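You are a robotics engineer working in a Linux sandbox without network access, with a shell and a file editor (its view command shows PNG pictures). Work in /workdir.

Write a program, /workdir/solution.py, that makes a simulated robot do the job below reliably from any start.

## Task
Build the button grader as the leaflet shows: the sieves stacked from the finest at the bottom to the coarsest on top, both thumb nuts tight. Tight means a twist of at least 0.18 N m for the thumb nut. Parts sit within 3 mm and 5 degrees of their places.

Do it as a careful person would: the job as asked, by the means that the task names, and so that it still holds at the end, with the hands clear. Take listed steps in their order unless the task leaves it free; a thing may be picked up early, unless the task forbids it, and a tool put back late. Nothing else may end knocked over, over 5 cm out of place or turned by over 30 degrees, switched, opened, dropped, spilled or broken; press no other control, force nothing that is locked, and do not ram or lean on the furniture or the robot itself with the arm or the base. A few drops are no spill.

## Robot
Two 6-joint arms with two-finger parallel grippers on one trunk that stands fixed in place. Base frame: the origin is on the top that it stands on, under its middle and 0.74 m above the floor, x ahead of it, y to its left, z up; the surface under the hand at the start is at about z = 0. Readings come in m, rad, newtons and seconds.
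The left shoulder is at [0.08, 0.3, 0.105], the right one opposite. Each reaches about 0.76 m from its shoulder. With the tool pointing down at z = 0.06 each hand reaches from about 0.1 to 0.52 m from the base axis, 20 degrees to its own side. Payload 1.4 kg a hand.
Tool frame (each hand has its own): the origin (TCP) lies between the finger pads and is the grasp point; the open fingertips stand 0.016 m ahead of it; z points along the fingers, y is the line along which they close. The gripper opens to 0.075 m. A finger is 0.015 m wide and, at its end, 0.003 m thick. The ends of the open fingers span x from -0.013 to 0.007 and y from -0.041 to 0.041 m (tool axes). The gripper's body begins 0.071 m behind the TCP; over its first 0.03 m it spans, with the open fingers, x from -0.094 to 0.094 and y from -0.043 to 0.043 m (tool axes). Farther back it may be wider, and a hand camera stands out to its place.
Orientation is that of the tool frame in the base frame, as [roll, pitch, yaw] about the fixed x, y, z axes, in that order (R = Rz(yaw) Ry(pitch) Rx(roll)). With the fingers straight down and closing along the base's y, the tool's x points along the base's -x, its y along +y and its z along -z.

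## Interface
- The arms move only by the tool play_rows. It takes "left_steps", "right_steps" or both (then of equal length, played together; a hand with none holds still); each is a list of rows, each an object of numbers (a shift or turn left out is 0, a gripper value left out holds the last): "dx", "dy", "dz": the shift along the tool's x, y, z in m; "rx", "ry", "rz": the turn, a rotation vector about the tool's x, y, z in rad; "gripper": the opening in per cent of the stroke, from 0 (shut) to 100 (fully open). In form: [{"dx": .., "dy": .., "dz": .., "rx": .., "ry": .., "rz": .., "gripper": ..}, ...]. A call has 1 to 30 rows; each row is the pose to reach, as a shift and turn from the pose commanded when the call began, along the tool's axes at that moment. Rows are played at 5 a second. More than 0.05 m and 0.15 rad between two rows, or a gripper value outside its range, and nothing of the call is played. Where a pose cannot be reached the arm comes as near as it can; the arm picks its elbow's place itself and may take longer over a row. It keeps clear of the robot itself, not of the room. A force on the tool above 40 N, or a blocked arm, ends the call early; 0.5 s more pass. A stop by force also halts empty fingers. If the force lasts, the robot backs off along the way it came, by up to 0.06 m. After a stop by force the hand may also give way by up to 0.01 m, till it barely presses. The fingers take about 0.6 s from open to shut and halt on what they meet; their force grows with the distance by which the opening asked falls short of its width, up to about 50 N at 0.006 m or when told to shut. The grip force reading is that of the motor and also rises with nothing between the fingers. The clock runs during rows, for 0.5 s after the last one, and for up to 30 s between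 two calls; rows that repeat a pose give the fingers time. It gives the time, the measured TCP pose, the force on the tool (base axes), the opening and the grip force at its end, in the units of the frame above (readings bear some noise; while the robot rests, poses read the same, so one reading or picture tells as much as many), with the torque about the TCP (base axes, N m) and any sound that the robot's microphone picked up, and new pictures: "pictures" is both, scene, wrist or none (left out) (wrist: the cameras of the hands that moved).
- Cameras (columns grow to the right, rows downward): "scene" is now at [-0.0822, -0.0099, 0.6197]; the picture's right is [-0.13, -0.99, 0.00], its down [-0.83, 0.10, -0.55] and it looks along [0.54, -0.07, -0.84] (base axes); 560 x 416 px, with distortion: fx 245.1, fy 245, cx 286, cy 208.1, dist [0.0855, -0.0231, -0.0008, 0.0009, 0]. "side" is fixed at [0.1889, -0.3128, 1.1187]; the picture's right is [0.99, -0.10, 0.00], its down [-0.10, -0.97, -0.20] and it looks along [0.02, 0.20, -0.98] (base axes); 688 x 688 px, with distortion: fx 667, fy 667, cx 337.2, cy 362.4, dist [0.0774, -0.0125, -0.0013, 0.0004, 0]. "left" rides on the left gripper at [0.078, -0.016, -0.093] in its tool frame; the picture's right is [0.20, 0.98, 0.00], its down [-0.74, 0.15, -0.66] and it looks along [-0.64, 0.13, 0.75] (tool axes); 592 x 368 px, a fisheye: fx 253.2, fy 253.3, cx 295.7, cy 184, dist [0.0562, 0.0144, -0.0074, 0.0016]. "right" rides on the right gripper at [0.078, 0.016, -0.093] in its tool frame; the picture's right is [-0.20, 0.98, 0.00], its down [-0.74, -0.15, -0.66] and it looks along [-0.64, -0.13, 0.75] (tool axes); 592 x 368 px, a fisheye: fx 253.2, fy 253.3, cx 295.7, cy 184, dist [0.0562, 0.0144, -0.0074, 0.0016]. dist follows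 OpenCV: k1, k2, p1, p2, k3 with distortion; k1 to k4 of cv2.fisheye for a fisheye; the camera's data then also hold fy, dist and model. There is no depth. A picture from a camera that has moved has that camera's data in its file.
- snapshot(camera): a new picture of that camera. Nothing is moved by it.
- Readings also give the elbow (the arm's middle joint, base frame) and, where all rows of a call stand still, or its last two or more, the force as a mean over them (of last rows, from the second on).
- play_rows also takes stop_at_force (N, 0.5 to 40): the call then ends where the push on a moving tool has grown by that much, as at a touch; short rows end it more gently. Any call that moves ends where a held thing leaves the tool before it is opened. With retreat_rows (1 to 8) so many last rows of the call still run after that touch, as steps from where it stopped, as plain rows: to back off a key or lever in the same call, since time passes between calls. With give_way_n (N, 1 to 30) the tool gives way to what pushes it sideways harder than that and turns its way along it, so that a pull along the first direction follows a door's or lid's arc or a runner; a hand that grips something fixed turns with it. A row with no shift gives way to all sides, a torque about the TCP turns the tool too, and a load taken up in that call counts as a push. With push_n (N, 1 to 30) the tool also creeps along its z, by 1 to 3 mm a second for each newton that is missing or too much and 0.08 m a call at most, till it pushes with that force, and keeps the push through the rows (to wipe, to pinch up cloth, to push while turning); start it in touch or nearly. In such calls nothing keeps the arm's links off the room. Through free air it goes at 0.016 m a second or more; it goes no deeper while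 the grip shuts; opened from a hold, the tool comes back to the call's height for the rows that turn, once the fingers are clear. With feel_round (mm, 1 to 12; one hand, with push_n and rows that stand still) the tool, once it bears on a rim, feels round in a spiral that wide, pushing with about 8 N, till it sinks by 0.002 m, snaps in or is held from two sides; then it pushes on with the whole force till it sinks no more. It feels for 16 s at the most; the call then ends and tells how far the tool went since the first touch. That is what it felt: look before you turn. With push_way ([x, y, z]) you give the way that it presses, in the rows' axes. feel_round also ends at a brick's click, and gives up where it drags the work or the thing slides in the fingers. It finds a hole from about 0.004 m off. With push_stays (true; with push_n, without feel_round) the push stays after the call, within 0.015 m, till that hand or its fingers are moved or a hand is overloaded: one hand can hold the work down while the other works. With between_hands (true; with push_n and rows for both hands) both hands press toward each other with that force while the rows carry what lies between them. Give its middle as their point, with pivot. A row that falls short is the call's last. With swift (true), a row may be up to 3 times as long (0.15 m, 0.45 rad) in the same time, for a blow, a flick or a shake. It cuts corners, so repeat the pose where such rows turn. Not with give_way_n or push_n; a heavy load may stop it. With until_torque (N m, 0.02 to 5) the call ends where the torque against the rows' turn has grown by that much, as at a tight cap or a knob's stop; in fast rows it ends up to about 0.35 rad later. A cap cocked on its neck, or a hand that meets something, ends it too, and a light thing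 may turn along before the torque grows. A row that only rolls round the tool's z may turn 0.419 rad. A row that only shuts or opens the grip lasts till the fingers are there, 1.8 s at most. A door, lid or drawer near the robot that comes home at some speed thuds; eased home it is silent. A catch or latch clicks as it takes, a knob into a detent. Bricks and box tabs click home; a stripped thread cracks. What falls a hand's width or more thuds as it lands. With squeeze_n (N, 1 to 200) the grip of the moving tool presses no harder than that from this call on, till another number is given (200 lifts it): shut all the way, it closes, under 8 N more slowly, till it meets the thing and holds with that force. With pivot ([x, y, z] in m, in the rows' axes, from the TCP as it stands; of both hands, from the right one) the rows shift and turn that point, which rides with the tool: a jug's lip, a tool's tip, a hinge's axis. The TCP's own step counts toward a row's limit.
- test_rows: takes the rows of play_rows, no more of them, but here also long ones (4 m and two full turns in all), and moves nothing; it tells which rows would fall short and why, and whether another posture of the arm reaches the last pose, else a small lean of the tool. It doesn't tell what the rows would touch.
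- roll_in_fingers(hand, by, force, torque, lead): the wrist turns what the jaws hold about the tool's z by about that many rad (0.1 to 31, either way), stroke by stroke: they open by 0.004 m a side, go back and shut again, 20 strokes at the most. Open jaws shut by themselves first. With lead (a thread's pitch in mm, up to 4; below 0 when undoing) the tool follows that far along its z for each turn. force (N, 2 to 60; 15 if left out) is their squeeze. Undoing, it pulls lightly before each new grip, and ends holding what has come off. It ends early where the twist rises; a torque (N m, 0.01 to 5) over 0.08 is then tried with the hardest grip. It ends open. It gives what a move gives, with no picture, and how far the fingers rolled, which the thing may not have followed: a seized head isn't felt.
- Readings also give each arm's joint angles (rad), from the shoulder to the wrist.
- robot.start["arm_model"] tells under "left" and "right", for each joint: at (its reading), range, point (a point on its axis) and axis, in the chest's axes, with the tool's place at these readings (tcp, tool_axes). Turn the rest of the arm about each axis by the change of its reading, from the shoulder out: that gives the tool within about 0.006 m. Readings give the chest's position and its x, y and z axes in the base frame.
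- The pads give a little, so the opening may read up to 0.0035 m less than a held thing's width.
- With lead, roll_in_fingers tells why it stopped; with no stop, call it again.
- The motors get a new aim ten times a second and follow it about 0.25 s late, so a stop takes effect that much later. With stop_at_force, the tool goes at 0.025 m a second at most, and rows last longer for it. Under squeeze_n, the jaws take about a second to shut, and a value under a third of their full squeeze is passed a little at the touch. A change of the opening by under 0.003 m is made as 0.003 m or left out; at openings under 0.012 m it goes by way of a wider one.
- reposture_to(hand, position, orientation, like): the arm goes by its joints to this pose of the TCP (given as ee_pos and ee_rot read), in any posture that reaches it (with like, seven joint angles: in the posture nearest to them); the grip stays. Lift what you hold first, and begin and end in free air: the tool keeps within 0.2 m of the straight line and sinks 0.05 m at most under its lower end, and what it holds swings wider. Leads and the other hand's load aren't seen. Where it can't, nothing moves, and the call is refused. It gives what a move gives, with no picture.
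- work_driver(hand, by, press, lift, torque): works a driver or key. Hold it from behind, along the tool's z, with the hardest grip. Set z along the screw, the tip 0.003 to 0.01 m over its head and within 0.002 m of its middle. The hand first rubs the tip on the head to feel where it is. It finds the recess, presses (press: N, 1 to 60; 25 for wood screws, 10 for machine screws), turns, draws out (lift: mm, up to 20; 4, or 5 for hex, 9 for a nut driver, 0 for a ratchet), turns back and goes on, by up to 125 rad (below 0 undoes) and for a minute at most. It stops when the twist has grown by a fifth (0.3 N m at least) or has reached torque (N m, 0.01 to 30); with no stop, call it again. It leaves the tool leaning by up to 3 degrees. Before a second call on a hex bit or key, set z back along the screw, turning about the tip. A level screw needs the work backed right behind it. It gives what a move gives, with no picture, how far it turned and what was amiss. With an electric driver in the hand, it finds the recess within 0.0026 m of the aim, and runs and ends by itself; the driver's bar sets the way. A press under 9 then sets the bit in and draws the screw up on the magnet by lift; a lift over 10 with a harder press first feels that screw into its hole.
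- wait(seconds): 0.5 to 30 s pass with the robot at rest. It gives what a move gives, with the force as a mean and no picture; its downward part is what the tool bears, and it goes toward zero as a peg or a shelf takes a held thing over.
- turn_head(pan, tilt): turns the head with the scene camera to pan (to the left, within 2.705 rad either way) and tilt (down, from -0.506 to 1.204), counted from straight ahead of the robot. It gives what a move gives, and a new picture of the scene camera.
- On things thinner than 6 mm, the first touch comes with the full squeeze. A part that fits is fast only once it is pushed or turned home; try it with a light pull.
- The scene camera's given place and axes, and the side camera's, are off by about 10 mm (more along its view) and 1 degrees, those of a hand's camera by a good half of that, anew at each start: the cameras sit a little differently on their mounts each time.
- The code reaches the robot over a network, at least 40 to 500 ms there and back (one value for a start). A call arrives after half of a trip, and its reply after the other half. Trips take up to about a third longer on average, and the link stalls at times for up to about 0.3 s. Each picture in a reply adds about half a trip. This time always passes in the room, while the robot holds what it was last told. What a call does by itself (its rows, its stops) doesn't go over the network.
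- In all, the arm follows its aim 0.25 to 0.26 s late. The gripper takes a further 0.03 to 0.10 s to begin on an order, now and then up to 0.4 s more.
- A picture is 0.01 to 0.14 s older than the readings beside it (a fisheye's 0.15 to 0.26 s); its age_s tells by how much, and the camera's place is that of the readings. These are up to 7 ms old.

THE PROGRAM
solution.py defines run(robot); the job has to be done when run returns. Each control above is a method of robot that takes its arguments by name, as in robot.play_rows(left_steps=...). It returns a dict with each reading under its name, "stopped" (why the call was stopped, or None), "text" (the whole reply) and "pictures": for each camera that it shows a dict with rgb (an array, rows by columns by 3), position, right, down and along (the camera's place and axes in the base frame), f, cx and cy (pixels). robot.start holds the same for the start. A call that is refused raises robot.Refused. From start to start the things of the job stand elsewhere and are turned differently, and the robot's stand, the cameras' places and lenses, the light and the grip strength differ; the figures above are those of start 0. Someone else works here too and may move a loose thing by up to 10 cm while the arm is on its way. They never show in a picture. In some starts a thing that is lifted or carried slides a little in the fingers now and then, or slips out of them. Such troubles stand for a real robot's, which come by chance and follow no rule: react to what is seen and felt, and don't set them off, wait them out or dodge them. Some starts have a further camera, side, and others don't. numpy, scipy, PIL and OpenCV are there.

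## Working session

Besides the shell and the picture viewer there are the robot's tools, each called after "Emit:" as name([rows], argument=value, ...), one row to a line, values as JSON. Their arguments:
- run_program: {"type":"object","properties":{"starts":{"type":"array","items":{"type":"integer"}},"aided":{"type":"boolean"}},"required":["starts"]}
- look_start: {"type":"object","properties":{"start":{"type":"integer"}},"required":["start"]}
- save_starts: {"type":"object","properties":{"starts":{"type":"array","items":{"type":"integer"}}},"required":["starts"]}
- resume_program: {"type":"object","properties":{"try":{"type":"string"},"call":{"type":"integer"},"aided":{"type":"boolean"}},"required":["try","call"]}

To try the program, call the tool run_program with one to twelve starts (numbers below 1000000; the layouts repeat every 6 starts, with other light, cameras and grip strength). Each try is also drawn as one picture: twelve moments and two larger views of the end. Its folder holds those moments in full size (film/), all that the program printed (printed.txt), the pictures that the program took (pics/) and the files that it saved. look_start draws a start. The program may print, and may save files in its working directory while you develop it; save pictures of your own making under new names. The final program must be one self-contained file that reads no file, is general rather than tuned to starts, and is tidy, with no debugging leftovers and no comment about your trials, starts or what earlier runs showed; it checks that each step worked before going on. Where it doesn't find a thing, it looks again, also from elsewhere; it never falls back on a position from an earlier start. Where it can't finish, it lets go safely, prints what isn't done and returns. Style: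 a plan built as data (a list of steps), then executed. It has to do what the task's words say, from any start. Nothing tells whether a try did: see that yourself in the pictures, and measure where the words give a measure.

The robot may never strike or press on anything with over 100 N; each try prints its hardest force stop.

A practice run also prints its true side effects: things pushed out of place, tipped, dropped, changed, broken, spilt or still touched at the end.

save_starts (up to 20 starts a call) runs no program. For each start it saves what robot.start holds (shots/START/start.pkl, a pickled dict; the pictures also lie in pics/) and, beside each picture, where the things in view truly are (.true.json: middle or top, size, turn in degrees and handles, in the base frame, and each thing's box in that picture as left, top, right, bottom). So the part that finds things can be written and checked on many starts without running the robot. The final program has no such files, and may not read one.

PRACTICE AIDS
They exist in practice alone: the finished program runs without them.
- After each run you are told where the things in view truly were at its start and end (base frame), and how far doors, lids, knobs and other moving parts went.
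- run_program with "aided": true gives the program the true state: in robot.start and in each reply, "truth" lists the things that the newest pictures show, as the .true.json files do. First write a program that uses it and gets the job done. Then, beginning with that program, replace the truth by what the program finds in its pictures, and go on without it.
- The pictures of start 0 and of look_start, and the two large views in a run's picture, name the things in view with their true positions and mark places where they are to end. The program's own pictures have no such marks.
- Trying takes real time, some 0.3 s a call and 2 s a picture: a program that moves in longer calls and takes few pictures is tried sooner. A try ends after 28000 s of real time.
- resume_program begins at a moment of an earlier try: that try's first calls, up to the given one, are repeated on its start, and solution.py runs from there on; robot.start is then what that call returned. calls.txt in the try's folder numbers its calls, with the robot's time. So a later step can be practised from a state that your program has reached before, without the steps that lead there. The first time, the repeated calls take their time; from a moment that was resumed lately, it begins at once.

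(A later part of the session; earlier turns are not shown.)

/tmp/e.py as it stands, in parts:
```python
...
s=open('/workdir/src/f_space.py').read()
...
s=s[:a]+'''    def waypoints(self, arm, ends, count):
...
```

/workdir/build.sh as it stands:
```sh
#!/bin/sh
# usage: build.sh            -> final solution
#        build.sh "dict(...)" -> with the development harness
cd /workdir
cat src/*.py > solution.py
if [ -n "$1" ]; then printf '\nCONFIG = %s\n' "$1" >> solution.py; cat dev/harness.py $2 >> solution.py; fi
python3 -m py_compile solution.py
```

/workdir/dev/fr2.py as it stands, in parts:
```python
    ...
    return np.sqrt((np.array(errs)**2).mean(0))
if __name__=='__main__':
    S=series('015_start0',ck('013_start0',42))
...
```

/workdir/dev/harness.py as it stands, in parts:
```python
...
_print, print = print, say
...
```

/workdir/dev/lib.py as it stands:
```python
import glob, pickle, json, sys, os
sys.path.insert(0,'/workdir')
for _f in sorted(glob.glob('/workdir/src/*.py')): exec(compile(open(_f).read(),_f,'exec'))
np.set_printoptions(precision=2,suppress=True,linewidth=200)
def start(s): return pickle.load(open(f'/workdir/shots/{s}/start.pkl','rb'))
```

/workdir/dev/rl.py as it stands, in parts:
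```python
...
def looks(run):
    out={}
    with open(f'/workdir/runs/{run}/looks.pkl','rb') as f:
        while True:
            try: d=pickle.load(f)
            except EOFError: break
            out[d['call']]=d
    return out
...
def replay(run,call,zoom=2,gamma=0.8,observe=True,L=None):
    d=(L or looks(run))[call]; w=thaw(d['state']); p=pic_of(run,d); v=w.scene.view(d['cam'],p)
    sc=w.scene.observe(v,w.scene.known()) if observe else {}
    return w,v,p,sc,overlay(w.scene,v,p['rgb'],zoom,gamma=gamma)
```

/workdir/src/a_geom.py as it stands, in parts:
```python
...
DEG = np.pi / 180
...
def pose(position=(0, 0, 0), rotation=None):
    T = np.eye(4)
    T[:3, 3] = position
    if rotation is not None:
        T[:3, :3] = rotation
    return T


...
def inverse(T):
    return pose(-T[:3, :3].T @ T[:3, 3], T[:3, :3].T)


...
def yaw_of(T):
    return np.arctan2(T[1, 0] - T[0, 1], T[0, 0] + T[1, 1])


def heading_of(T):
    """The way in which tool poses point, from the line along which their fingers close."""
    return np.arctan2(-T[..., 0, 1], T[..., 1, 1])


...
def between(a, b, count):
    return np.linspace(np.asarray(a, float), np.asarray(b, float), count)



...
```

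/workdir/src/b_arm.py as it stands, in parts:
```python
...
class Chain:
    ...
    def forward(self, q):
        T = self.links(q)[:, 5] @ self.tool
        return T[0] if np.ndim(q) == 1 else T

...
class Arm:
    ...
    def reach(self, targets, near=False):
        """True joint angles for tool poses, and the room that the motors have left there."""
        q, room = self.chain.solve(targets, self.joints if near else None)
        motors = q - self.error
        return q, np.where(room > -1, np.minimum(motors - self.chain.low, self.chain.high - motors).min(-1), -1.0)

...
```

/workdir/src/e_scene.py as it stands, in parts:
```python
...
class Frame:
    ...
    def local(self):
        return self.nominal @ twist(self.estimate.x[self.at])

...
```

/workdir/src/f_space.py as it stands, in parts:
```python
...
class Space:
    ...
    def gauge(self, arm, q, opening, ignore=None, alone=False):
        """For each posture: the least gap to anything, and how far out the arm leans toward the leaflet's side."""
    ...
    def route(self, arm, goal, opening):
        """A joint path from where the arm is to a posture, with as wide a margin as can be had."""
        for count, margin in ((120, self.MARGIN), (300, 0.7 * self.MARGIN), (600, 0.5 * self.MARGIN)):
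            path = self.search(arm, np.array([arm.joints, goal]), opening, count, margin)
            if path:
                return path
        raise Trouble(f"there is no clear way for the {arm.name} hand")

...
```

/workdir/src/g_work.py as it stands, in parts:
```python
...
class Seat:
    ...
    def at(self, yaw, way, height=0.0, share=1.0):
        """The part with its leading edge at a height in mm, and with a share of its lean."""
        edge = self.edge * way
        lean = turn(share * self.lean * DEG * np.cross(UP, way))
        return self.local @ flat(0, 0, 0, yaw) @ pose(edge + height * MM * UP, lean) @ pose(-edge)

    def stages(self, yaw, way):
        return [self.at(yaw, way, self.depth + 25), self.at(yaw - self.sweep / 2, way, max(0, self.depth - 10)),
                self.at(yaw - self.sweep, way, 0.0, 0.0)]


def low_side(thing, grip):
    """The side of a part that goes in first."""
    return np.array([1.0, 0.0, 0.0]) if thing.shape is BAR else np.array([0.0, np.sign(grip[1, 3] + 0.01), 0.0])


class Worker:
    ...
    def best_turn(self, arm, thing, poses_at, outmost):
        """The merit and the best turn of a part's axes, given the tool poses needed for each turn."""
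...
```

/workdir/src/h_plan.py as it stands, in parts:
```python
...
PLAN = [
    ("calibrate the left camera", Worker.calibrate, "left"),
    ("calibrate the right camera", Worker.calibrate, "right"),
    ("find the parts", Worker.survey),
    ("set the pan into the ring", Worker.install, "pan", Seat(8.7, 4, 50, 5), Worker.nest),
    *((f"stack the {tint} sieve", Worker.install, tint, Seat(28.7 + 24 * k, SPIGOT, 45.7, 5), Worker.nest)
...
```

```bash
cd /workdir && cat src/e_scene.py; cat dev/rt.py dev/sh.py dev/tr.py dev/e3.py dev/ed.py
```

```text
# ---------------------------------------------------------------- where everything is

STATES = 6 * 21
FOUND = 0.45
STARTS = np.random.default_rng(0).normal(size=(100, 8))
OFFSET_SPREAD = np.array([1.0, 2.0, 3.0, 3.0, 2.5, 2.5]) * DEG
PLAY_SPREAD = np.array([0.22, 0.25, 0.35, 0.4, 0.35, 0.4]) * DEG
TABLE_FROM, TABLE_TO, CELL = np.array([0.0, -0.72]), np.array([0.7, 0.72]), 2 * MM


class Filter:
    """A Kalman filter whose state is handed out in blocks of six."""

    def __init__(self):
        self.x, self.P, self.used = np.zeros(STATES), np.zeros((STATES, STATES)), 0

    def allot(self, deviations):
        at = slice(self.used, self.used + 6)
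        self.used += 6
        self.loosen(at, deviations)
        return at

    def loosen(self, at, deviations):
        self.P[at, at] += np.diag(np.square(deviations))

    def fade(self, at, kept, deviations):
        self.x[at] *= kept
        self.P[at] *= np.reshape(kept, (-1, 1))
        self.P[:, at] *= kept
        self.loosen(at, deviations * np.sqrt(1 - np.square(kept)))

    def whiten(self, slopes):
        """How slopes @ state, and the whole state, follow from six independent unknowns of deviation 1."""
        shared = self.P @ slopes.T
        variances, axes = np.linalg.eigh(slopes @ shared)
        deviations = np.sqrt(np.maximum(variances, 1e-12))
        return axes * deviations, shared @ axes / deviations


class Ground:
    pose = np.eye(4)
    slopes = np.zeros((6, STATES))


class Hand:
    """The true place of an arm's tool: its readings, a constant offset of each joint, and a play that comes and goes."""

    def __init__(self, estimate, arm):
        self.arm = arm
        self.offset, self.play = estimate.allot(OFFSET_SPREAD), estimate.allot(PLAY_SPREAD)
        arm.offset, arm.play = estimate.x[self.offset], estimate.x[self.play]

    @property
    def pose(self):
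        return self.arm.tool

    @property
    def slopes(self):
        T, J = (a[0] for a in self.arm.chain.jacobian(self.arm.joints))
        slopes = np.zeros((6, STATES))
        slopes[:, self.offset] = slopes[:, self.play] = adjoint(pose(T[:3, 3])) @ J
        return slopes


class Frame:
    """A pose that is estimated relative to a parent."""

    def __init__(self, estimate):
        self.estimate, self.at = estimate, estimate.allot(np.zeros(6))
        self.parent, self.nominal = None, np.eye(4)

    @property
    def local(self):
        return self.nominal @ twist(self.estimate.x[self.at])

    @property
    def pose(self):
        return self.parent.pose @ self.local

    @property
    def slopes(self):
        slopes = self.parent.slopes.copy()
        slopes[:, self.at] += adjoint(self.pose)
        return slopes

    def put(self, parent, local, deviations):
        self.parent, self.nominal = parent, local
        self.estimate.fade(self.at, np.zeros(6), deviations)

    def loosen(self, deviations):
        self.estimate.loosen(self.at, deviations)

    def hang_on(self, parent, yaw=0.0):
        """Stay in place, with axes turned by yaw, but ride with another parent from now on."""
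        T, change = self.pose @ flat(0, 0, 0, yaw), np.eye(STATES)
        change[self.at] = adjoint(inverse(T)) @ (self.slopes - parent.slopes)
        self.estimate.P = change @ self.estimate.P @ change.T
        self.estimate.x[self.at] = 0
        self.parent, self.nominal = parent, inverse(parent.pose) @ T

    def expect(self, local, deviations):
        """Take it as known that the pose is near this one."""
        shared = self.estimate.P[:, self.at]
        gain = shared @ np.linalg.inv(shared[self.at] + np.diag(np.square(deviations)))
        self.estimate.x += gain @ twist_of(inverse(self.local) @ local)
        self.estimate.P -= gain @ shared.T


class Camera(Frame):
    def __init__(self, estimate):
        super().__init__(estimate)
        self.cast = np.zeros(2, np.float32)


class Thing(Frame):
    def __init__(self, estimate, name, shape):
        super().__init__(estimate)
        self.name, self.shape, self.known = name, shape, False


class Fingers:
    """The edges of a hand's own fingers, by which its camera is calibrated."""

    EDGES = np.array([[[[6.6, -2.8, 15.3], [7.0, -7.5, -11.6]], [[7.0, -7.5, -11.6], [7.1, -25.5, -54.0]],
                       [[7.1, -25.5, -54.0], [6.1, -25.8, -61.1]], [[-4.2, 0.7, 16.1], [-52.8, -2.5, -38.4]]],
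                      [[[7.0, 3.5, 12.3], [7.4, 7.4, -11.9]], [[7.4, 7.4, -11.9], [7.0, 23.3, -49.1]],
                       [[7.0, 23.3, -49.1], [5.8, 24.2, -68.5]], [[-4.1, -0.5, 15.2], [-52.5, 2.4, -38.6]]]]) * MM
    HULLS = [np.array([[7, 0, 16], [7, 3, 16], [-4, 0, 16], [-4, 3, 16], [7, 7.5, -12], [7, 0, -12], [-30, 0, -12], [-30, 7.5, -12]]) * MM,
             np.array([[7, 7.5, -12], [7, 0, -12], [-30, 0, -12], [7, 26, -54], [7, 26, -71], [7, 0, -71], [-53, 0, -38],
                       [-95, 0, -56], [-60, 0, -71], [-50, 26, -60]]) * MM]
    PLATE = np.array([[7, -62, -65], [7, 62, -65], [7, -62, -95], [7, 62, -95], [-60, -62, -65], [-60, 62, -65]]) * MM
    ORIGIN = np.array([-1.4, 0, 0]) * MM

    def __init__(self, hand):
        self.hand, self.shape = hand, self

    @property
    def pose(self):
        return self.hand.pose

    @property
    def slopes(self):
        return self.hand.slopes

    def outline(self, eye):
        arm, rows = self.hand.arm, []
        for way, edges in zip((-1, 1), self.EDGES):
            for (a, b), count, out in zip(edges, (8, 14, 4, 14), (way, way, way, -way)):
                rows += [[p + (0, way * arm.opening / 2, 0), (b - a) / count, (0, out, 0)] for p in between(0.85 * a + 0.15 * b, 0.15 * a + 0.85 * b, count)]
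        rows = np.array(rows) * (1, arm.side, 1)
        return rows[:, 0] + self.ORIGIN, rows[:, 1], rows[:, 2], np.tile(np.r_[COLOURS["finger"], FINGER], (len(rows), 1))

    def hulls(self):
        return [self.PLATE] + [(hull + self.ORIGIN + (0, self.hand.arm.opening / 2, 0)) * (1, way, 1) for hull in self.HULLS for way in (-1, 1)]


class Trace:
    """The part of a thing's outline that a view should show."""

    def __init__(self, view, thing, others):
        T, C = thing.pose, view.camera.pose
        points, steps, outs, marks = thing.shape.outline(apply(inverse(T), C[:3, 3]))
        points = apply(T, points)
        pixels, slopes = view.lens.slopes(apply(inverse(C), points))
        slopes = slopes @ C[:3, :3].T
        along, out = (np.einsum("nkj,nj->nk", slopes, v @ T[:3, :3].T) for v in (steps, outs))
        normals = unit(along[:, ::-1] * (1, -1))
        normals *= np.sign((normals * out).sum(1, keepdims=True))
        push = np.einsum("nk,nkj->nj", normals, slopes)
        sharp = (marks[:, 7] != CREASE) | (norm(push) * MM > 0.8)
        keep = sharp & view.shows(pixels) & ~hidden(C[:3, 3], points, others)
        self.pixels, self.normals, self.marks = pixels[keep], normals[keep], marks[keep]
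        self.rows = np.hstack([push, np.cross(points, push)])[keep]
        self.weights = (np.minimum(1.0, norm(along) / 4) * np.where(points[:, 2] < 1.5 * MM, 0.15, 1.0))[keep]
        self.share = keep.sum() / sharp.sum()
        self.slopes = thing.slopes - view.camera.slopes


def consensus(rows, guess, spots, worth, weights, reach):
    """From several starts, the unknowns that put rows @ unknowns on the best of the spots round a guess.

    Gives them, their covariance, and the share of the rows that have found an edge."""
    share, spots, eye = weights / weights.sum(), spots + guess[:, None], np.eye(rows.shape[1])
    weights = share * min(weights.sum(), 16.0) / 0.35 ** 2
    scatter = np.linalg.cholesky(np.linalg.inv(eye + rows.T @ (share[:, None] * rows) * (4.0 / reach) ** 2))
    unknowns = np.linalg.solve(eye + rows.T @ (weights[:, None] * rows), rows.T @ (weights * guess))
    unknowns = unknowns + np.vstack([0 * eye[0], STARTS[:int(8 * max(0, reach - 3))] @ scatter.T])
    for width in np.geomspace(max(0.8, reach / 4), 0.8, 6):
        misses = spots - (unknowns @ rows.T)[..., None]
        fits = worth / (1 + (misses / width) ** 2)
        nearest = fits.argmax(2)[..., None]
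        fit, miss = (np.take_along_axis(a, nearest, 2)[..., 0] for a in (fits, misses))
        pulls = weights * np.sqrt(fit) / (1 + (miss / width) ** 2) * (0.8 / width) ** 2
        certainty = eye + np.einsum("kn,ni->kin", pulls, rows) @ rows
        step = np.linalg.solve(certainty, ((pulls * miss) @ rows - unknowns)[..., None])[..., 0]
        unknowns = unknowns + step
    best = np.argmax(60 * fit @ share - 0.5 * (unknowns ** 2).sum(1))
    return unknowns[best], np.linalg.inv(certainty[best]), ((fit[best] > 0) & (np.abs(miss[best]) < 1.2)) @ share


def hidden(eye, points, things):
    blocked = np.zeros(len(points), bool)
    for thing in things:
        T = inverse(thing.pose)
        blocked |= thing.shape.blocks(apply(T, eye), apply(T, points))
    return blocked


class Scene:
    """Keeps the cameras' calibration and the parts' poses, and fits them to the outlines in pictures."""

    def __init__(self, arms):
        self.estimate = Filter()
        self.hands = {name: Hand(self.estimate, arm) for name, arm in arms.items()}
        self.cameras = {name: Camera(self.estimate) for name in HANDS + ("scene",)}
        for name, hand in self.hands.items():
            self.cameras[name].put(hand, hand.arm.mount, spread(6, 10, 0.7, 0.7))
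        shapes = {"base": BASE, **SIEVES, "bar": BAR, "lid": LID, "pan": PAN,
                  "nut 1": NUT, "nut 2": NUT, "washer 1": WASHER, "washer 2": WASHER}
        self.things = {name: Thing(self.estimate, name, shape) for name, shape in shapes.items()}
        self.base = self.things["base"]

    def moved(self, arm, travel):
        play = self.hands[arm.name].play
        self.estimate.fade(play, np.exp(-travel / (20 * DEG)), PLAY_SPREAD)
        self.estimate.loosen(play, 0.5 * np.minimum(travel, BACKLASH + 0.05 * DEG))

    def known(self):
        return [thing for thing in self.things.values() if thing.known]

    def placed(self):
        return [thing for thing in self.things.values() if thing.parent is not None]

    def view(self, name, picture):
        camera = self.cameras[name]
        if name == "scene":
            given = pose(picture["position"], nearest_rotation(np.column_stack([picture[k] for k in ("right", "down", "along")])))
            if camera.parent is None or not np.allclose(given, camera.nominal, atol=MM):
                camera.put(Ground, given, spread(8, 14, 0.9, 0.9))
        view = View(picture, camera)
        for other, hand in self.hands.items():
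            centres, radii = balls(hand.arm, hand.arm.joints, hand.arm.opening)
            if other == name:
                for hull in Fingers(hand).hulls():
                    view.cover_hull(apply(inverse(camera.local), hull), 3)
            own = ARM_BALLS if other == name else slice(None)
            view.cover_balls(centres[0, own], radii[own] + 4 * MM)
        view.expose()
        return view

    def in_front(self, view, thing):
        """The other things that may hide some of this one."""
        eye = view.camera.pose[:3, 3]

        def cone(t):
            middle = apply(t.pose, UP * t.shape.height / 2) - eye
            size = np.hypot(t.shape.radius, t.shape.height / 2)
            return unit(middle), np.arcsin(size / norm(middle)) if size < norm(middle) else np.pi

        way, width = cone(thing)
        return [t for t in self.known() if t is not thing and np.arccos(np.clip(cone(t)[0] @ way, -1, 1)) < width + cone(t)[1]]

    def best_shift(self, view, trace, radius):
        step = max(1.5, radius / 9)
        shifts = step * np.mgrid[-9:10, -9:10].reshape(2, -1).T
        shifts = shifts[norm(shifts) <= radius]
        some = slice(None, None, 1 + len(trace.pixels) // 70)
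        pixels = trace.pixels[some] + shifts[:, None]
        score = (view.contrast(pixels, trace.normals[some], trace.marks[some], max(1.5, 0.7 * step)) * view.shows(pixels)) @ trace.weights[some]
        return shifts[np.argmax(score * (1 - 0.2 * (norm(shifts) / radius) ** 2))], step

    def align(self, view, thing, others, reaches, shift=np.zeros(2)):
        """Fit the state to a thing's edges; gives the share of them that is there, and the change of the covariance."""
        x = self.estimate.x
        prior = x.copy()
        for reach in reaches:
            trace = Trace(view, thing, others)
            if len(trace.pixels) < 8:
                return 0.0, 0.0
            root, effect = self.estimate.whiten(trace.slopes)
            spots, worth = view.edges(trace.pixels + shift, trace.normals, trace.marks, reach)
            guess, shift = trace.rows @ trace.slopes @ (x - prior) + trace.normals @ shift, np.zeros(2)
            blurs = 0.3 * np.stack([trace.marks[:, 7] != CREASE, trace.marks[:, 7] == CREASE], 1)
            unknowns, doubt, support = consensus(np.c_[trace.rows @ root, blurs], guess, spots, worth, trace.weights, reach)
            x[:] = prior + effect @ unknowns[:6]
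        return support, effect @ (np.eye(6) - doubt[:6, :6]) @ effect.T

    def resemblance(self, view, thing, others):
        """How well the faces of a thing have their colours, at the worst."""
        T, eye, worst = thing.pose, view.camera.pose[:3, 3], 1.0
        for solid in thing.shape.solids:
            points = apply(T, solid.face)
            pixels = view.pixels(points)
            seen = view.shows(pixels) & ~hidden(eye, points, others + [thing])
            if seen.mean() > 0.4 and solid.top < 0.1:
                worst = min(worst, view.likeness(sample(view.rgb, pixels[seen]), solid.tint).mean())
        return worst

    def has_its_floor(self, view, thing):
        """The pan and the white sieve differ in little but the mesh."""
        if thing.shape not in (PAN, SIEVES["white"]):
            return True
        points = apply(thing.pose, np.vstack([circle(r * MM, 6 * MM, r) for r in (15, 25, 35)]))
        pixels = view.pixels(points)
        seen = view.shows(pixels) & ~hidden(view.camera.pose[:3, 3], points, self.in_front(view, thing) + [thing])
        steps = np.diff(np.log(sample(view.rgb, pixels).sum(-1) + 10))[seen[1:] & seen[:-1]]
        return len(steps) > 15 and (steps.std() < 0.09) == (thing.shape is PAN)

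    def match(self, view, thing, widest=60.0, keep=True):
        """Look for a thing where it should be; gives a score from 0 to 1, or None if the view cannot show it."""
        others = self.in_front(view, thing)
        trace = Trace(view, thing, others)
        if trace.weights.sum() < 3.5 or len(trace.pixels) < 10:
            return None
        scatter = trace.rows @ trace.slopes
        radius = min(widest, 2 + 3.5 * np.sqrt(((scatter @ self.estimate.P) * scatter).sum(1).mean()))
        shift, step = self.best_shift(view, trace, radius)
        prior = self.estimate.x.copy()
        support, change = self.align(view, thing, others, [min(radius, 4 + np.ptp(trace.pixels, axis=0).max() / 16, 16.0), 3.0, 2.0], shift)
        score = support * min(1.0, 2.5 * self.resemblance(view, thing, others))
        if keep and score > FOUND:
            self.estimate.P -= change
        else:
            self.estimate.x[:] = prior
        return score if score > FOUND or trace.share > 0.5 else None

    def built(self):
        """The base, what is on it, and what the hands hold."""
        return [thing for thing in self.known() if thing is self.base or thing.parent is not Ground]

    def observe(self, view, things):
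        """Fit those of the things that a view shows; gives their scores."""
        scores = {thing: self.match(view, thing) for thing in things}
        return {thing: score for thing, score in scores.items() if score is not None}

    def inspect(self, view, search):
        """Fit all that a view shows, and seek the loose things that are gone from their places, or all that are lost."""
        scores, eye = self.observe(view, self.known()), view.camera.pose[:3, 3]
        gone = [thing for thing, score in scores.items()
                if score < 0.25 and thing not in self.built() and unit(eye - thing.pose[:3, 3])[2] > 0.5]
        for thing in gone:
            self.lose(thing)
        for thing in self.things.values():
            if not thing.known and (search or thing in gone):
                scores[thing] = self.search(view, thing)
        return scores

    def drift(self):
        """Allow for what may have shifted since the last look."""
        for thing in self.known():
            if thing is self.base:
                thing.loosen(spread(0.15, 0.0, 0.0, 0.05))
            elif thing.parent is Ground:
                thing.loosen(spread(0.3, 0.0, 0.0, 0.2 * bool(thing.shape.period)))

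    def lose(self, thing):
        """Mark a thing as to be sought; till it is found, its last place counts as taken."""
        thing.put(Ground, flat(*thing.pose[:2, 3], 0.0, yaw_of(thing.pose)), np.zeros(6))
        thing.known = False

    def calibrate(self, name, picture):
        """Fit a hand camera's mount to the fingers, seen against a plain background."""
        view, prior = View(picture, self.cameras[name]), self.estimate.x.copy()
        view.expose()
        support, change = self.align(view, Fingers(self.hands[name]), [], [36.0, 28.0, 20.0, 12.0, 8.0, 5.0, 3.0, 2.0])
        if support > 0.7:
            self.estimate.P -= change
        else:
            self.estimate.x[:] = prior
        return support

    def plan_view(self, view, height):
        """The picture as seen from above at a height, and the cells of it that nothing known takes up."""
        grid = np.stack(np.meshgrid(*(np.arange(a, b, CELL) for a, b in zip(TABLE_FROM, TABLE_TO)), [height], indexing="ij"), -1)[:, :, 0]
        pixels, eye = view.pixels(grid), view.camera.pose[:3, 3]
        free = view.clear.copy()
        for thing in self.known():
            for solid in thing.shape.solids:
                hull = np.clip(view.pixels(apply(thing.pose, solid.creases[::3, 0])), -4000, 4000)
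                cv2.fillConvexPoly(free, cv2.convexHull(np.round(hull).astype(np.int32)), 0)
        usable = (norm(grid[..., :2] - eye[:2]) < 2.5 * (eye[2] - height)) & (norm(grid[..., :2]) > 0.08)
        for hand in self.hands.values():
            usable &= (np.abs(grid[..., :2] - hand.arm.chain.foot) > (0.05, 0.115)).any(-1)
        return grid, sample(view.rgb, pixels), (sample(free, np.round(pixels)) > 0) & usable

    def balance(self, view):
        """Take a camera's colour cast from the table top."""
        _, rgb, free = self.plan_view(view, 0.0)
        off = hue_of(rgb[free]) - TABLE_HUE
        off = off[norm(off) < 0.045]
        if len(off) > 2000:
            view.camera.cast = np.median(off, axis=0).astype(np.float32)

    def candidates(self, view, shape, count=3):
        solid = shape.solids[0]
        grid, rgb, free = self.plan_view(view, solid.top)
        likeness = (view.likeness(rgb, solid.tint) * free).astype(np.float32)
        reach = int(shape.radius / CELL) + 10
        around = np.stack(np.meshgrid(*[np.arange(-reach, reach + 1) * CELL] * 2, [solid.top - HAIR], indexing="ij"), -1)[:, :, 0]
        yaws, scores = np.arange(0, shape.period + 1e-3, 7.5 * DEG), []
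        for yaw in yaws:
            distance = solid.distance(apply(flat(0, 0, 0, -yaw), around))
            face, halo = distance < 0.5 * MM, (distance > 6 * MM) & (distance < 16 * MM)
            scores.append(cv2.filter2D(likeness, -1, face / face.sum() - 0.8 * halo / halo.sum(), borderType=cv2.BORDER_CONSTANT))
        border = (distance > 4 * MM) & (norm(around[..., :2]) > shape.solids[0].face[:, 0].max() * (not shape.period))
        table, seen = (cv2.filter2D(layer.astype(np.float32), -1, border / border.sum(), borderType=cv2.BORDER_CONSTANT)
                       for layer in (view.likeness(rgb, COLOURS["table"]) * free, free))
        score, found = np.max(scores, axis=0) * (table > 0.35 * seen + 0.08), []
        while len(found) < count and score.max() > 0.12:
            at = np.unravel_index(score.argmax(), score.shape)
            found.append(flat(*grid[at][:2], 0.0, yaws[np.argmax([s[at] for s in scores])]))
            score[norm(grid - grid[at]) < 0.02] = 0
        return found

    def search(self, view, thing):
        """Look for a lost thing all over the table; gives the score with which it was found, or 0."""
        best, vague = (0.6, None), spread(25, 0.1, 0.1, 6 if thing.shape.period else 0)
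        parent, local = thing.parent, thing.local
        for guess in self.candidates(view, thing.shape):
            thing.put(Ground, guess, vague)
            if self.has_its_floor(view, thing):
                chance = 1.4 / max(4.0, Trace(view, thing, self.in_front(view, thing)).weights.sum())
                best = max(best, ((self.match(view, thing, 8.0, keep=False) or 0.0) - chance, guess), key=lambda b: b[0])
        if best[1] is None:
            thing.put(parent, local, np.zeros(6))
            return 0.0
        thing.put(Ground, best[1], vague)
        thing.known = True
        return self.match(view, thing, 8.0) or 0.0


from rl import *
# replay the route that failed after a look
np.set_printoptions(precision=3,floatmode='fixed')
for spec in sys.argv[1:]:
    run,call=spec.split(':'); L=looks(run); c=max(k for k in L if k<=int(call)); w,v,p,sc,im=replay(run,c,L=L)
    a=[a for a in w.arms.values() if a.held][0]; t=a.held
    seat=[s for s in PLAN if len(s)>2 and s[2]==t.name][0][3]; way=low_side(t,inverse(t.local))
    print(spec,a.name,t.name,'start',w.space.gauge(a,a.joints[None],a.opening))
    m,yaw=w.best_turn(a,t,lambda yaw:[w.base.pose@s@inverse(t.local) for s in seat.stages(yaw,way)],0.42)
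    T=w.base.pose@seat.at(yaw,way,seat.depth+25)@inverse(t.local); q,r=a.reach(T)
    print('  merit',m,'room',r/DEG,'goal',w.space.gauge(a,q[None],a.opening),'col',[round(float(w.space.gauge(a,a.reach(raised(T,h))[0][None],a.opening)[0][0]*1000)) for h in np.arange(0,0.25,0.03)],[round(a.reach(raised(T,h))[1]/DEG) for h in np.arange(0,0.25,0.03)])
    t0=time.time()
    try: print('  ',len(w.space.route(a,q,a.opening)),time.time()-t0)
    except Trouble: print('   FAIL',time.time()-t0)
from rl import *
run=sys.argv[1]; L=looks(run); ims=[]
z=float(os.environ.get('Z',1.6))
for c in map(int,sys.argv[2:]):
    w,v,p,sc,im=replay(run,c,zoom=z,L=L); cv2.putText(im,str(c),(10,30),0,1,(0,255,255),2); ims.append(im)
    held=[a.held for a in w.arms.values() if a.held]
    print(c,{t.name:round(s,2) for t,s in sc.items()})
    for t in L[c]['truth']:
        if any(norm(np.array(t['centre'])-h.pose[:3,3])<0.03 for h in held): print('   ',t['name'],t['centre'],t['tilt'],t['foot_top_z'],'est',held[0].pose[:3,3]*1000)
mont(ims,int(os.environ.get('C',2)),1.0,'/workdir/view/m.png')
from rl import *
# truth of the things near the base axis, per look
run=sys.argv[1]; L=looks(run); a,b=(list(map(int,sys.argv[2:]))+[0,99999][len(sys.argv)-2:])[:2]; last=None
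for c,d in L.items():
    base=[t for t in d['truth'] if t['name']=='grader base']
    if not base or not a<=c<=b: continue
    B=np.array(base[0]['centre']); ts=sorted([t for t in d['truth'] if t is not base[0] and norm((np.array(t['centre'])-B)[:2])<0.1],key=lambda t:t['centre'][2])
    s=f"{(B[:2]*1000).astype(int).tolist()} {base[0]['yaw']} {base[0]['tilt']} | "+' '.join(f"{t['name'].split()[-1][:3]}{np.round((np.array(t['centre'])-B*(1,1,0))*1000).astype(int).tolist()}/{t['tilt']}".replace(' ','') for t in ts[-3:])
    if s!=last: print(c,s)
    last=s
def run(robot):
    x=X(robot); b,L,R=x.b,x.L,x.R
    try:
        P=np.array([0.268,0.030,0.237]); h=-52*DEG
        def nut(tag,*cams):
            tr=x.snap(tag,'left',*cams); return x.near(tr,'thumb nut',L.tool[:3,3]),x.near(tr,'grader base',P)
        b.grip(L,0.05); t,g=nut('s')
        for s in range(30):
            G=grasp_at(np.array(t['centre'])+[0,0,0.001],h+42*DEG,35*DEG); P=np.array(t['centre'])
            a0=wrap(yaw_of(G)-yaw_of(L.tool)) if 0 else (42*DEG-wrap(np.arctan2(L.tool[1,2],L.tool[0,2])-h))
            b.follow(L,L.reach(np.array([about(P,-a)@G for a in np.linspace(a0,0,8)]),near=True)[0]); b.settle(L,G,1.5*MM,2*DEG,tries=2)
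            b.grip(L,0,5); T=raised(L.tool,-0.001)
            path=L.reach(np.array([about(P,-a*DEG)@T for a in range(6,85,6)]),near=True)[0]
            b.follow(L,path,0.8); tq=L.torque[2]; F=L.force; miss=turn_of(L.tool[:3,:3]@(about(P,-84*DEG)@T)[:3,:3].T)/DEG; st=b.stopped
            b.play({'left':np.array([L.motors]*2)}); b.grip(L,0.05); t,g=nut('opened'); print(s,st,t['centre'],t['yaw'],t['tilt'],'base',g['centre'][:2],g['yaw'],F,round(tq,2),miss)
            if t['centre'][2]<0.2: break
    finally: x.save()
def sub(f,a,b,n=1):
    f='/workdir/'+f; s=open(f).read(); assert s.count(a)>=1,(f,a); open(f,'w').write(s.replace(a,b) if n==0 else s.replace(a,b,n))
```

```bash
cd /workdir; ls runs runs/019_start1 | head -70; cat dev/rl.py dev/x2.py
```

```text
runs:
002_start1
003_start0
004_start0
004_start1
004_start2
004_start3
005_start0
005_start3
006_start0
006_start3
007_start0
008_start0
009_start0
010_start0
011_start0
012_start0
013_start0
014_start0
015_start0
016_start0
017_start0
018_start0
019_start1
019_start2
019_start4
020_start0
020_start3

runs/019_start1:
calls.txt
ck_0.pkl
ck_10.pkl
ck_192.pkl
ck_20.pkl
ck_310.pkl
ck_374.pkl
ck_42.pkl
ck_424.pkl
ck_514.pkl
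ck_606.pkl
ck_690.pkl
ck_85.pkl
film
film.png
log.txt
looks.pkl
pics
printed.txt
solution.py
trail.pkl
from vis import *
import io, time
_h=open('/workdir/dev/harness.py').read()
import lib
_ns=vars(lib); _ns['CONFIG']={}
exec(compile(_h[:_h.index('def log(')],'harness','exec'),_ns)
thaw,freeze=_ns['thaw'],_ns['freeze']
def ck(run,call): return thaw(pickle.load(open(f'/workdir/runs/{run}/ck_{call}.pkl','rb'))[1])
def looks(run):
    out={}
    with open(f'/workdir/runs/{run}/looks.pkl','rb') as f:
        while True:
            try: d=pickle.load(f)
            except EOFError: break
            out[d['call']]=d
    return out
def trail(run): return pickle.load(open(f'/workdir/runs/{run}/trail.pkl','rb'))
def pic_of(run,d):
    if 'png' in d: return dict(d['pic'],rgb=cv2.imdecode(d['png'],1)[...,::-1].copy())
    fs=[f for f in sorted(glob.glob(f'/workdir/runs/{run}/pics/*.png')) if '/000_' not in f and '026_scene' not in f]
    return dict(d['pic'],rgb=cv2.imread(fs[sorted(looks(run)).index(d['call'])])[...,::-1].copy())
    fs=glob.glob(f"/workdir/runs/{run}/pics/{d['call']:03d}_{d['cam']}.png")
    return dict(d['pic'],rgb=cv2.imread(fs[0])[...,::-1].copy())
def replay(run,call,zoom=2,gamma=0.8,observe=True,L=None):
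    d=(L or looks(run))[call]; w=thaw(d['state']); p=pic_of(run,d); v=w.scene.view(d['cam'],p)
    sc=w.scene.observe(v,w.scene.known()) if observe else {}
    return w,v,p,sc,overlay(w.scene,v,p['rgb'],zoom,gamma=gamma)


def experiment(w):
    b, arm, rng, out = w.body, w.arms['left'], np.random.default_rng(1), []
    b.line(arm, tool_pose([0.36, 0.28, 0.27], 0.0, 35 * DEG), 1.0)
    b.line(arm, tool_pose([0.33, 0.22, 0.29], -0.8, 38 * DEG), 1.0)
    q0 = arm.motors.copy()

    def play(tag, aims):
        before, lag = arm.motors, arm.lag
        b.play(arm, np.array(aims))
        out.append((tag, np.array(aims), before, lag, arm.motors))

    for sign in (1, -1):
        way = sign * np.array([1, 1, 1, 1, 1, 1.0])
        for n, D in ((1, 0.6), (2, 0.6), (2, 1.5), (4, 1.5)):
            for rep in range(6):
                q = q0 + rng.uniform(-0.4, 0.4, 6) * DEG
                back, end = q - way * (1.3 * FRICTION_LAG + D * DEG), q + way * FRICTION_LAG
                play(('A', sign, n, D), [back, back, *between(back, end, n + 1)[1:]])
    for rows in (1, 2):
        for rep in range(2):
            for a in (1.0, 1.25, 1.5, 1.75, 2.0, 2.5):
                for sign in (1, -1):
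                    m = arm.motors
                    play(('B', sign, rows, a), [m] + [m + sign * a * FRICTION_LAG] * rows + [m])
    pickle.dump(out, open('x2.pkl', 'wb'))
```

View /workdir/start0/pics/000_scene.png

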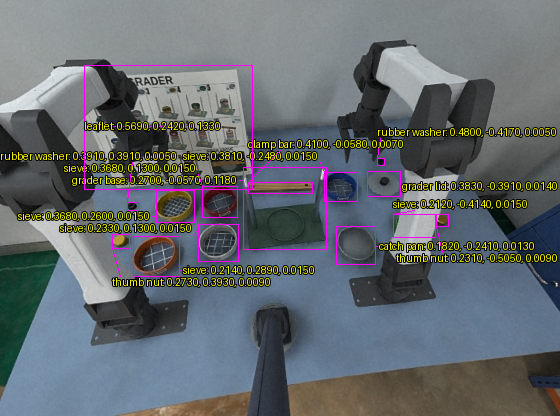

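```bash
cd /workdir && ./build.sh && cat dev/lib.py && cat > dev/rt2.py <<'EOF'
from rl import *
np.set_printoptions(precision=3,floatmode='fixed',suppress=True,linewidth=200)
def case(spec):
    run,call=spec.split(':'); L=looks(run); c=max(k for k in L if k<=int(call)); w,v,p,sc,im=replay(run,c,L=L)
    a=[a for a in w.arms.values() if a.held][0]; t=a.held
    seat=[s for s in PLAN if len(s)>2 and s[2]==t.name][0][3]; way=low_side(t,inverse(t.local))
    m,yaw=w.best_turn(a,t,lambda yaw:[w.base.pose@s@inverse(t.local) for s in seat.stages(yaw,way)],0.42)
    T=w.base.pose@seat.at(yaw,way,seat.depth+25)@inverse(t.local); q,r=a.reach(T)
    return w,a,q
def desc(a,q):
    T=a.chain.forward(q); h=heading_of(T); tilt=np.arctan2(T[0,2]*np.cos(h)+T[1,2]*np.sin(h),-T[2,2])
    return f'{T[:3,3]} h {h/DEG:.0f} tilt {tilt/DEG:.0f} q {np.round(q/DEG).astype(int).tolist()}'
if __name__=='__main__':
  for spec in sys.argv[1:]:
    w,a,q=case(spec)
    print(spec,a.name,a.held.name,'base',w.base.pose[:3,3],yaw_of(w.base.pose)/DEG,'foot',a.chain.foot, 'range',np.round(a.chain.low/DEG),np.round(a.chain.high/DEG))
    print(' from',desc(a,a.joints)); print(' to',desc(a,q)); print(' held',a.held.local[:3,3])
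    Q=between(a.joints,q,200); t0=time.time(); g=w.space.gauge(a,Q,a.opening); print(' gauge ms/posture',(time.time()-t0)*5, g[0][::20], g[1][::20])
    t0=time.time()
    try:
        p=w.space.route(a,q,a.opening); print('  ok',time.time()-t0)
        for x in p: print('    ',desc(a,x))
    except Trouble: print('   FAIL',time.time()-t0)
EOF
python3 dev/rt2.py 019_start1:102 019_start4:268 019_start2:201 019_start4:244
```

```text
import glob, pickle, json, sys, os
sys.path.insert(0,'/workdir')
for _f in sorted(glob.glob('/workdir/src/*.py')): exec(compile(open(_f).read(),_f,'exec'))
np.set_printoptions(precision=2,suppress=True,linewidth=200)
def start(s): return pickle.load(open(f'/workdir/shots/{s}/start.pkl','rb'))
019_start1:102 left yellow base [ 0.238 -0.072  0.000] 82.13202749237496 foot [0.060 0.300] range [-148.000  -88.000    2.000  -88.000    2.000 -118.000] [173.000 118.000 175.000  88.000 178.000 118.000]
 from [0.333 0.209 0.079] h -30 tilt 28 q [17, -11, 127, 37, 83, -12]
 to [ 0.189 -0.086  0.089] h -68 tilt 31 q [74, 12, 102, 35, 96, 3]
 held [0.010 0.049 0.026]
 gauge ms/posture 0.28884172439575195 [ 0.038  0.020  0.022  0.026  0.026  0.016 -0.015 -0.033 -0.016  0.002] [0.379 0.382 0.382 0.378 0.370 0.358 0.343 0.324 0.301 0.275]
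   FAIL 12.665601968765259
019_start4:268 right blue base [0.330 0.087 0.000] 97.74883480373776 foot [ 0.060 -0.300] range [-148.000  -88.000    2.000  -88.000    2.000 -118.000] [173.000 118.000 175.000  88.000 178.000 118.000]
 from [ 0.453 -0.059  0.075] h 44 tilt 23 q [31, 31, 76, 50, 85, -13]
 to [0.280 0.090 0.159] h 83 tilt 25 q [60, 27, 64, 65, 84, -22]
 held [ 0.007 -0.049  0.026]
 gauge ms/posture 0.308910608291626 [ 0.044  0.041  0.029  0.008 -0.010 -0.004 -0.005  0.001  0.006  0.016] [0.510 0.493 0.475 0.456 0.436 0.415 0.393 0.369 0.345 0.319]
   FAIL 9.27180790901184
019_start2:201 right green base [ 0.274 -0.061 -0.000] 89.69721533980548 foot [ 0.060 -0.300] range [-148.000  -88.000    2.000  -88.000    2.000 -118.000] [173.000 118.000 175.000  88.000 178.000 118.000]
 from [ 0.236 -0.379  0.086] h -60 tilt 30 q [-15, -32, 138, 52, 111, 41]
 to [ 0.227 -0.040  0.112] h 60 tilt 30 q [60, -10, 119, 41, 94, -2]
 held [ 0.010 -0.049  0.028]
 gauge ms/posture 0.2599179744720459 [ 0.053  0.057  0.060  0.062  0.051  0.025 -0.011 -0.028 -0.013 -0.006] [0.212 0.236 0.258 0.276 0.293 0.305 0.310 0.311 0.304 0.288]
  ok 11.125505447387695
     [ 0.184 -0.140  0.181] h 16 tilt 30 q [61, -27, 114, 71, 111, 41]
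     [ 0.157 -0.103  0.165] h 59 tilt 30 q [65, -29, 119, 60, 93, 6]
     [ 0.196 -0.049  0.126] h 58 tilt 30 q [62, -15, 120, 45, 92, 4]
     [ 0.227 -0.040  0.112] h 60 tilt 30 q [60, -10, 119, 41, 94, -2]
019_start4:244 right blue base [0.330 0.087 0.000] 97.75800242673802 foot [ 0.060 -0.300] range [-148.000  -88.000    2.000  -88.000    2.000 -118.000] [173.000 118.000 175.000  88.000 178.000 118.000]
 from [ 0.454 -0.059  0.075] h 45 tilt 23 q [30, 32, 76, 50, 84, -13]
 to [0.279 0.090 0.163] h 83 tilt 23 q [61, 28, 61, 67, 85, -22]
 held [ 0.008 -0.049  0.030]
 gauge ms/posture 0.283585786819458 [ 0.040  0.037  0.030  0.009 -0.009 -0.003 -0.004  0.001  0.006  0.016] [0.513 0.496 0.478 0.459 0.439 0.417 0.394 0.370 0.345 0.320]
  ok 6.45544695854187
     [0.396 0.038 0.153] h 52 tilt 23 q [45, 38, 47, 71, 87, -7]
     [0.318 0.079 0.163] h 83 tilt 23 q [56, 32, 56, 70, 83, -27]
     [0.279 0.090 0.163] h 83 tilt 23 q [61, 28, 61, 67, 85, -22]
```

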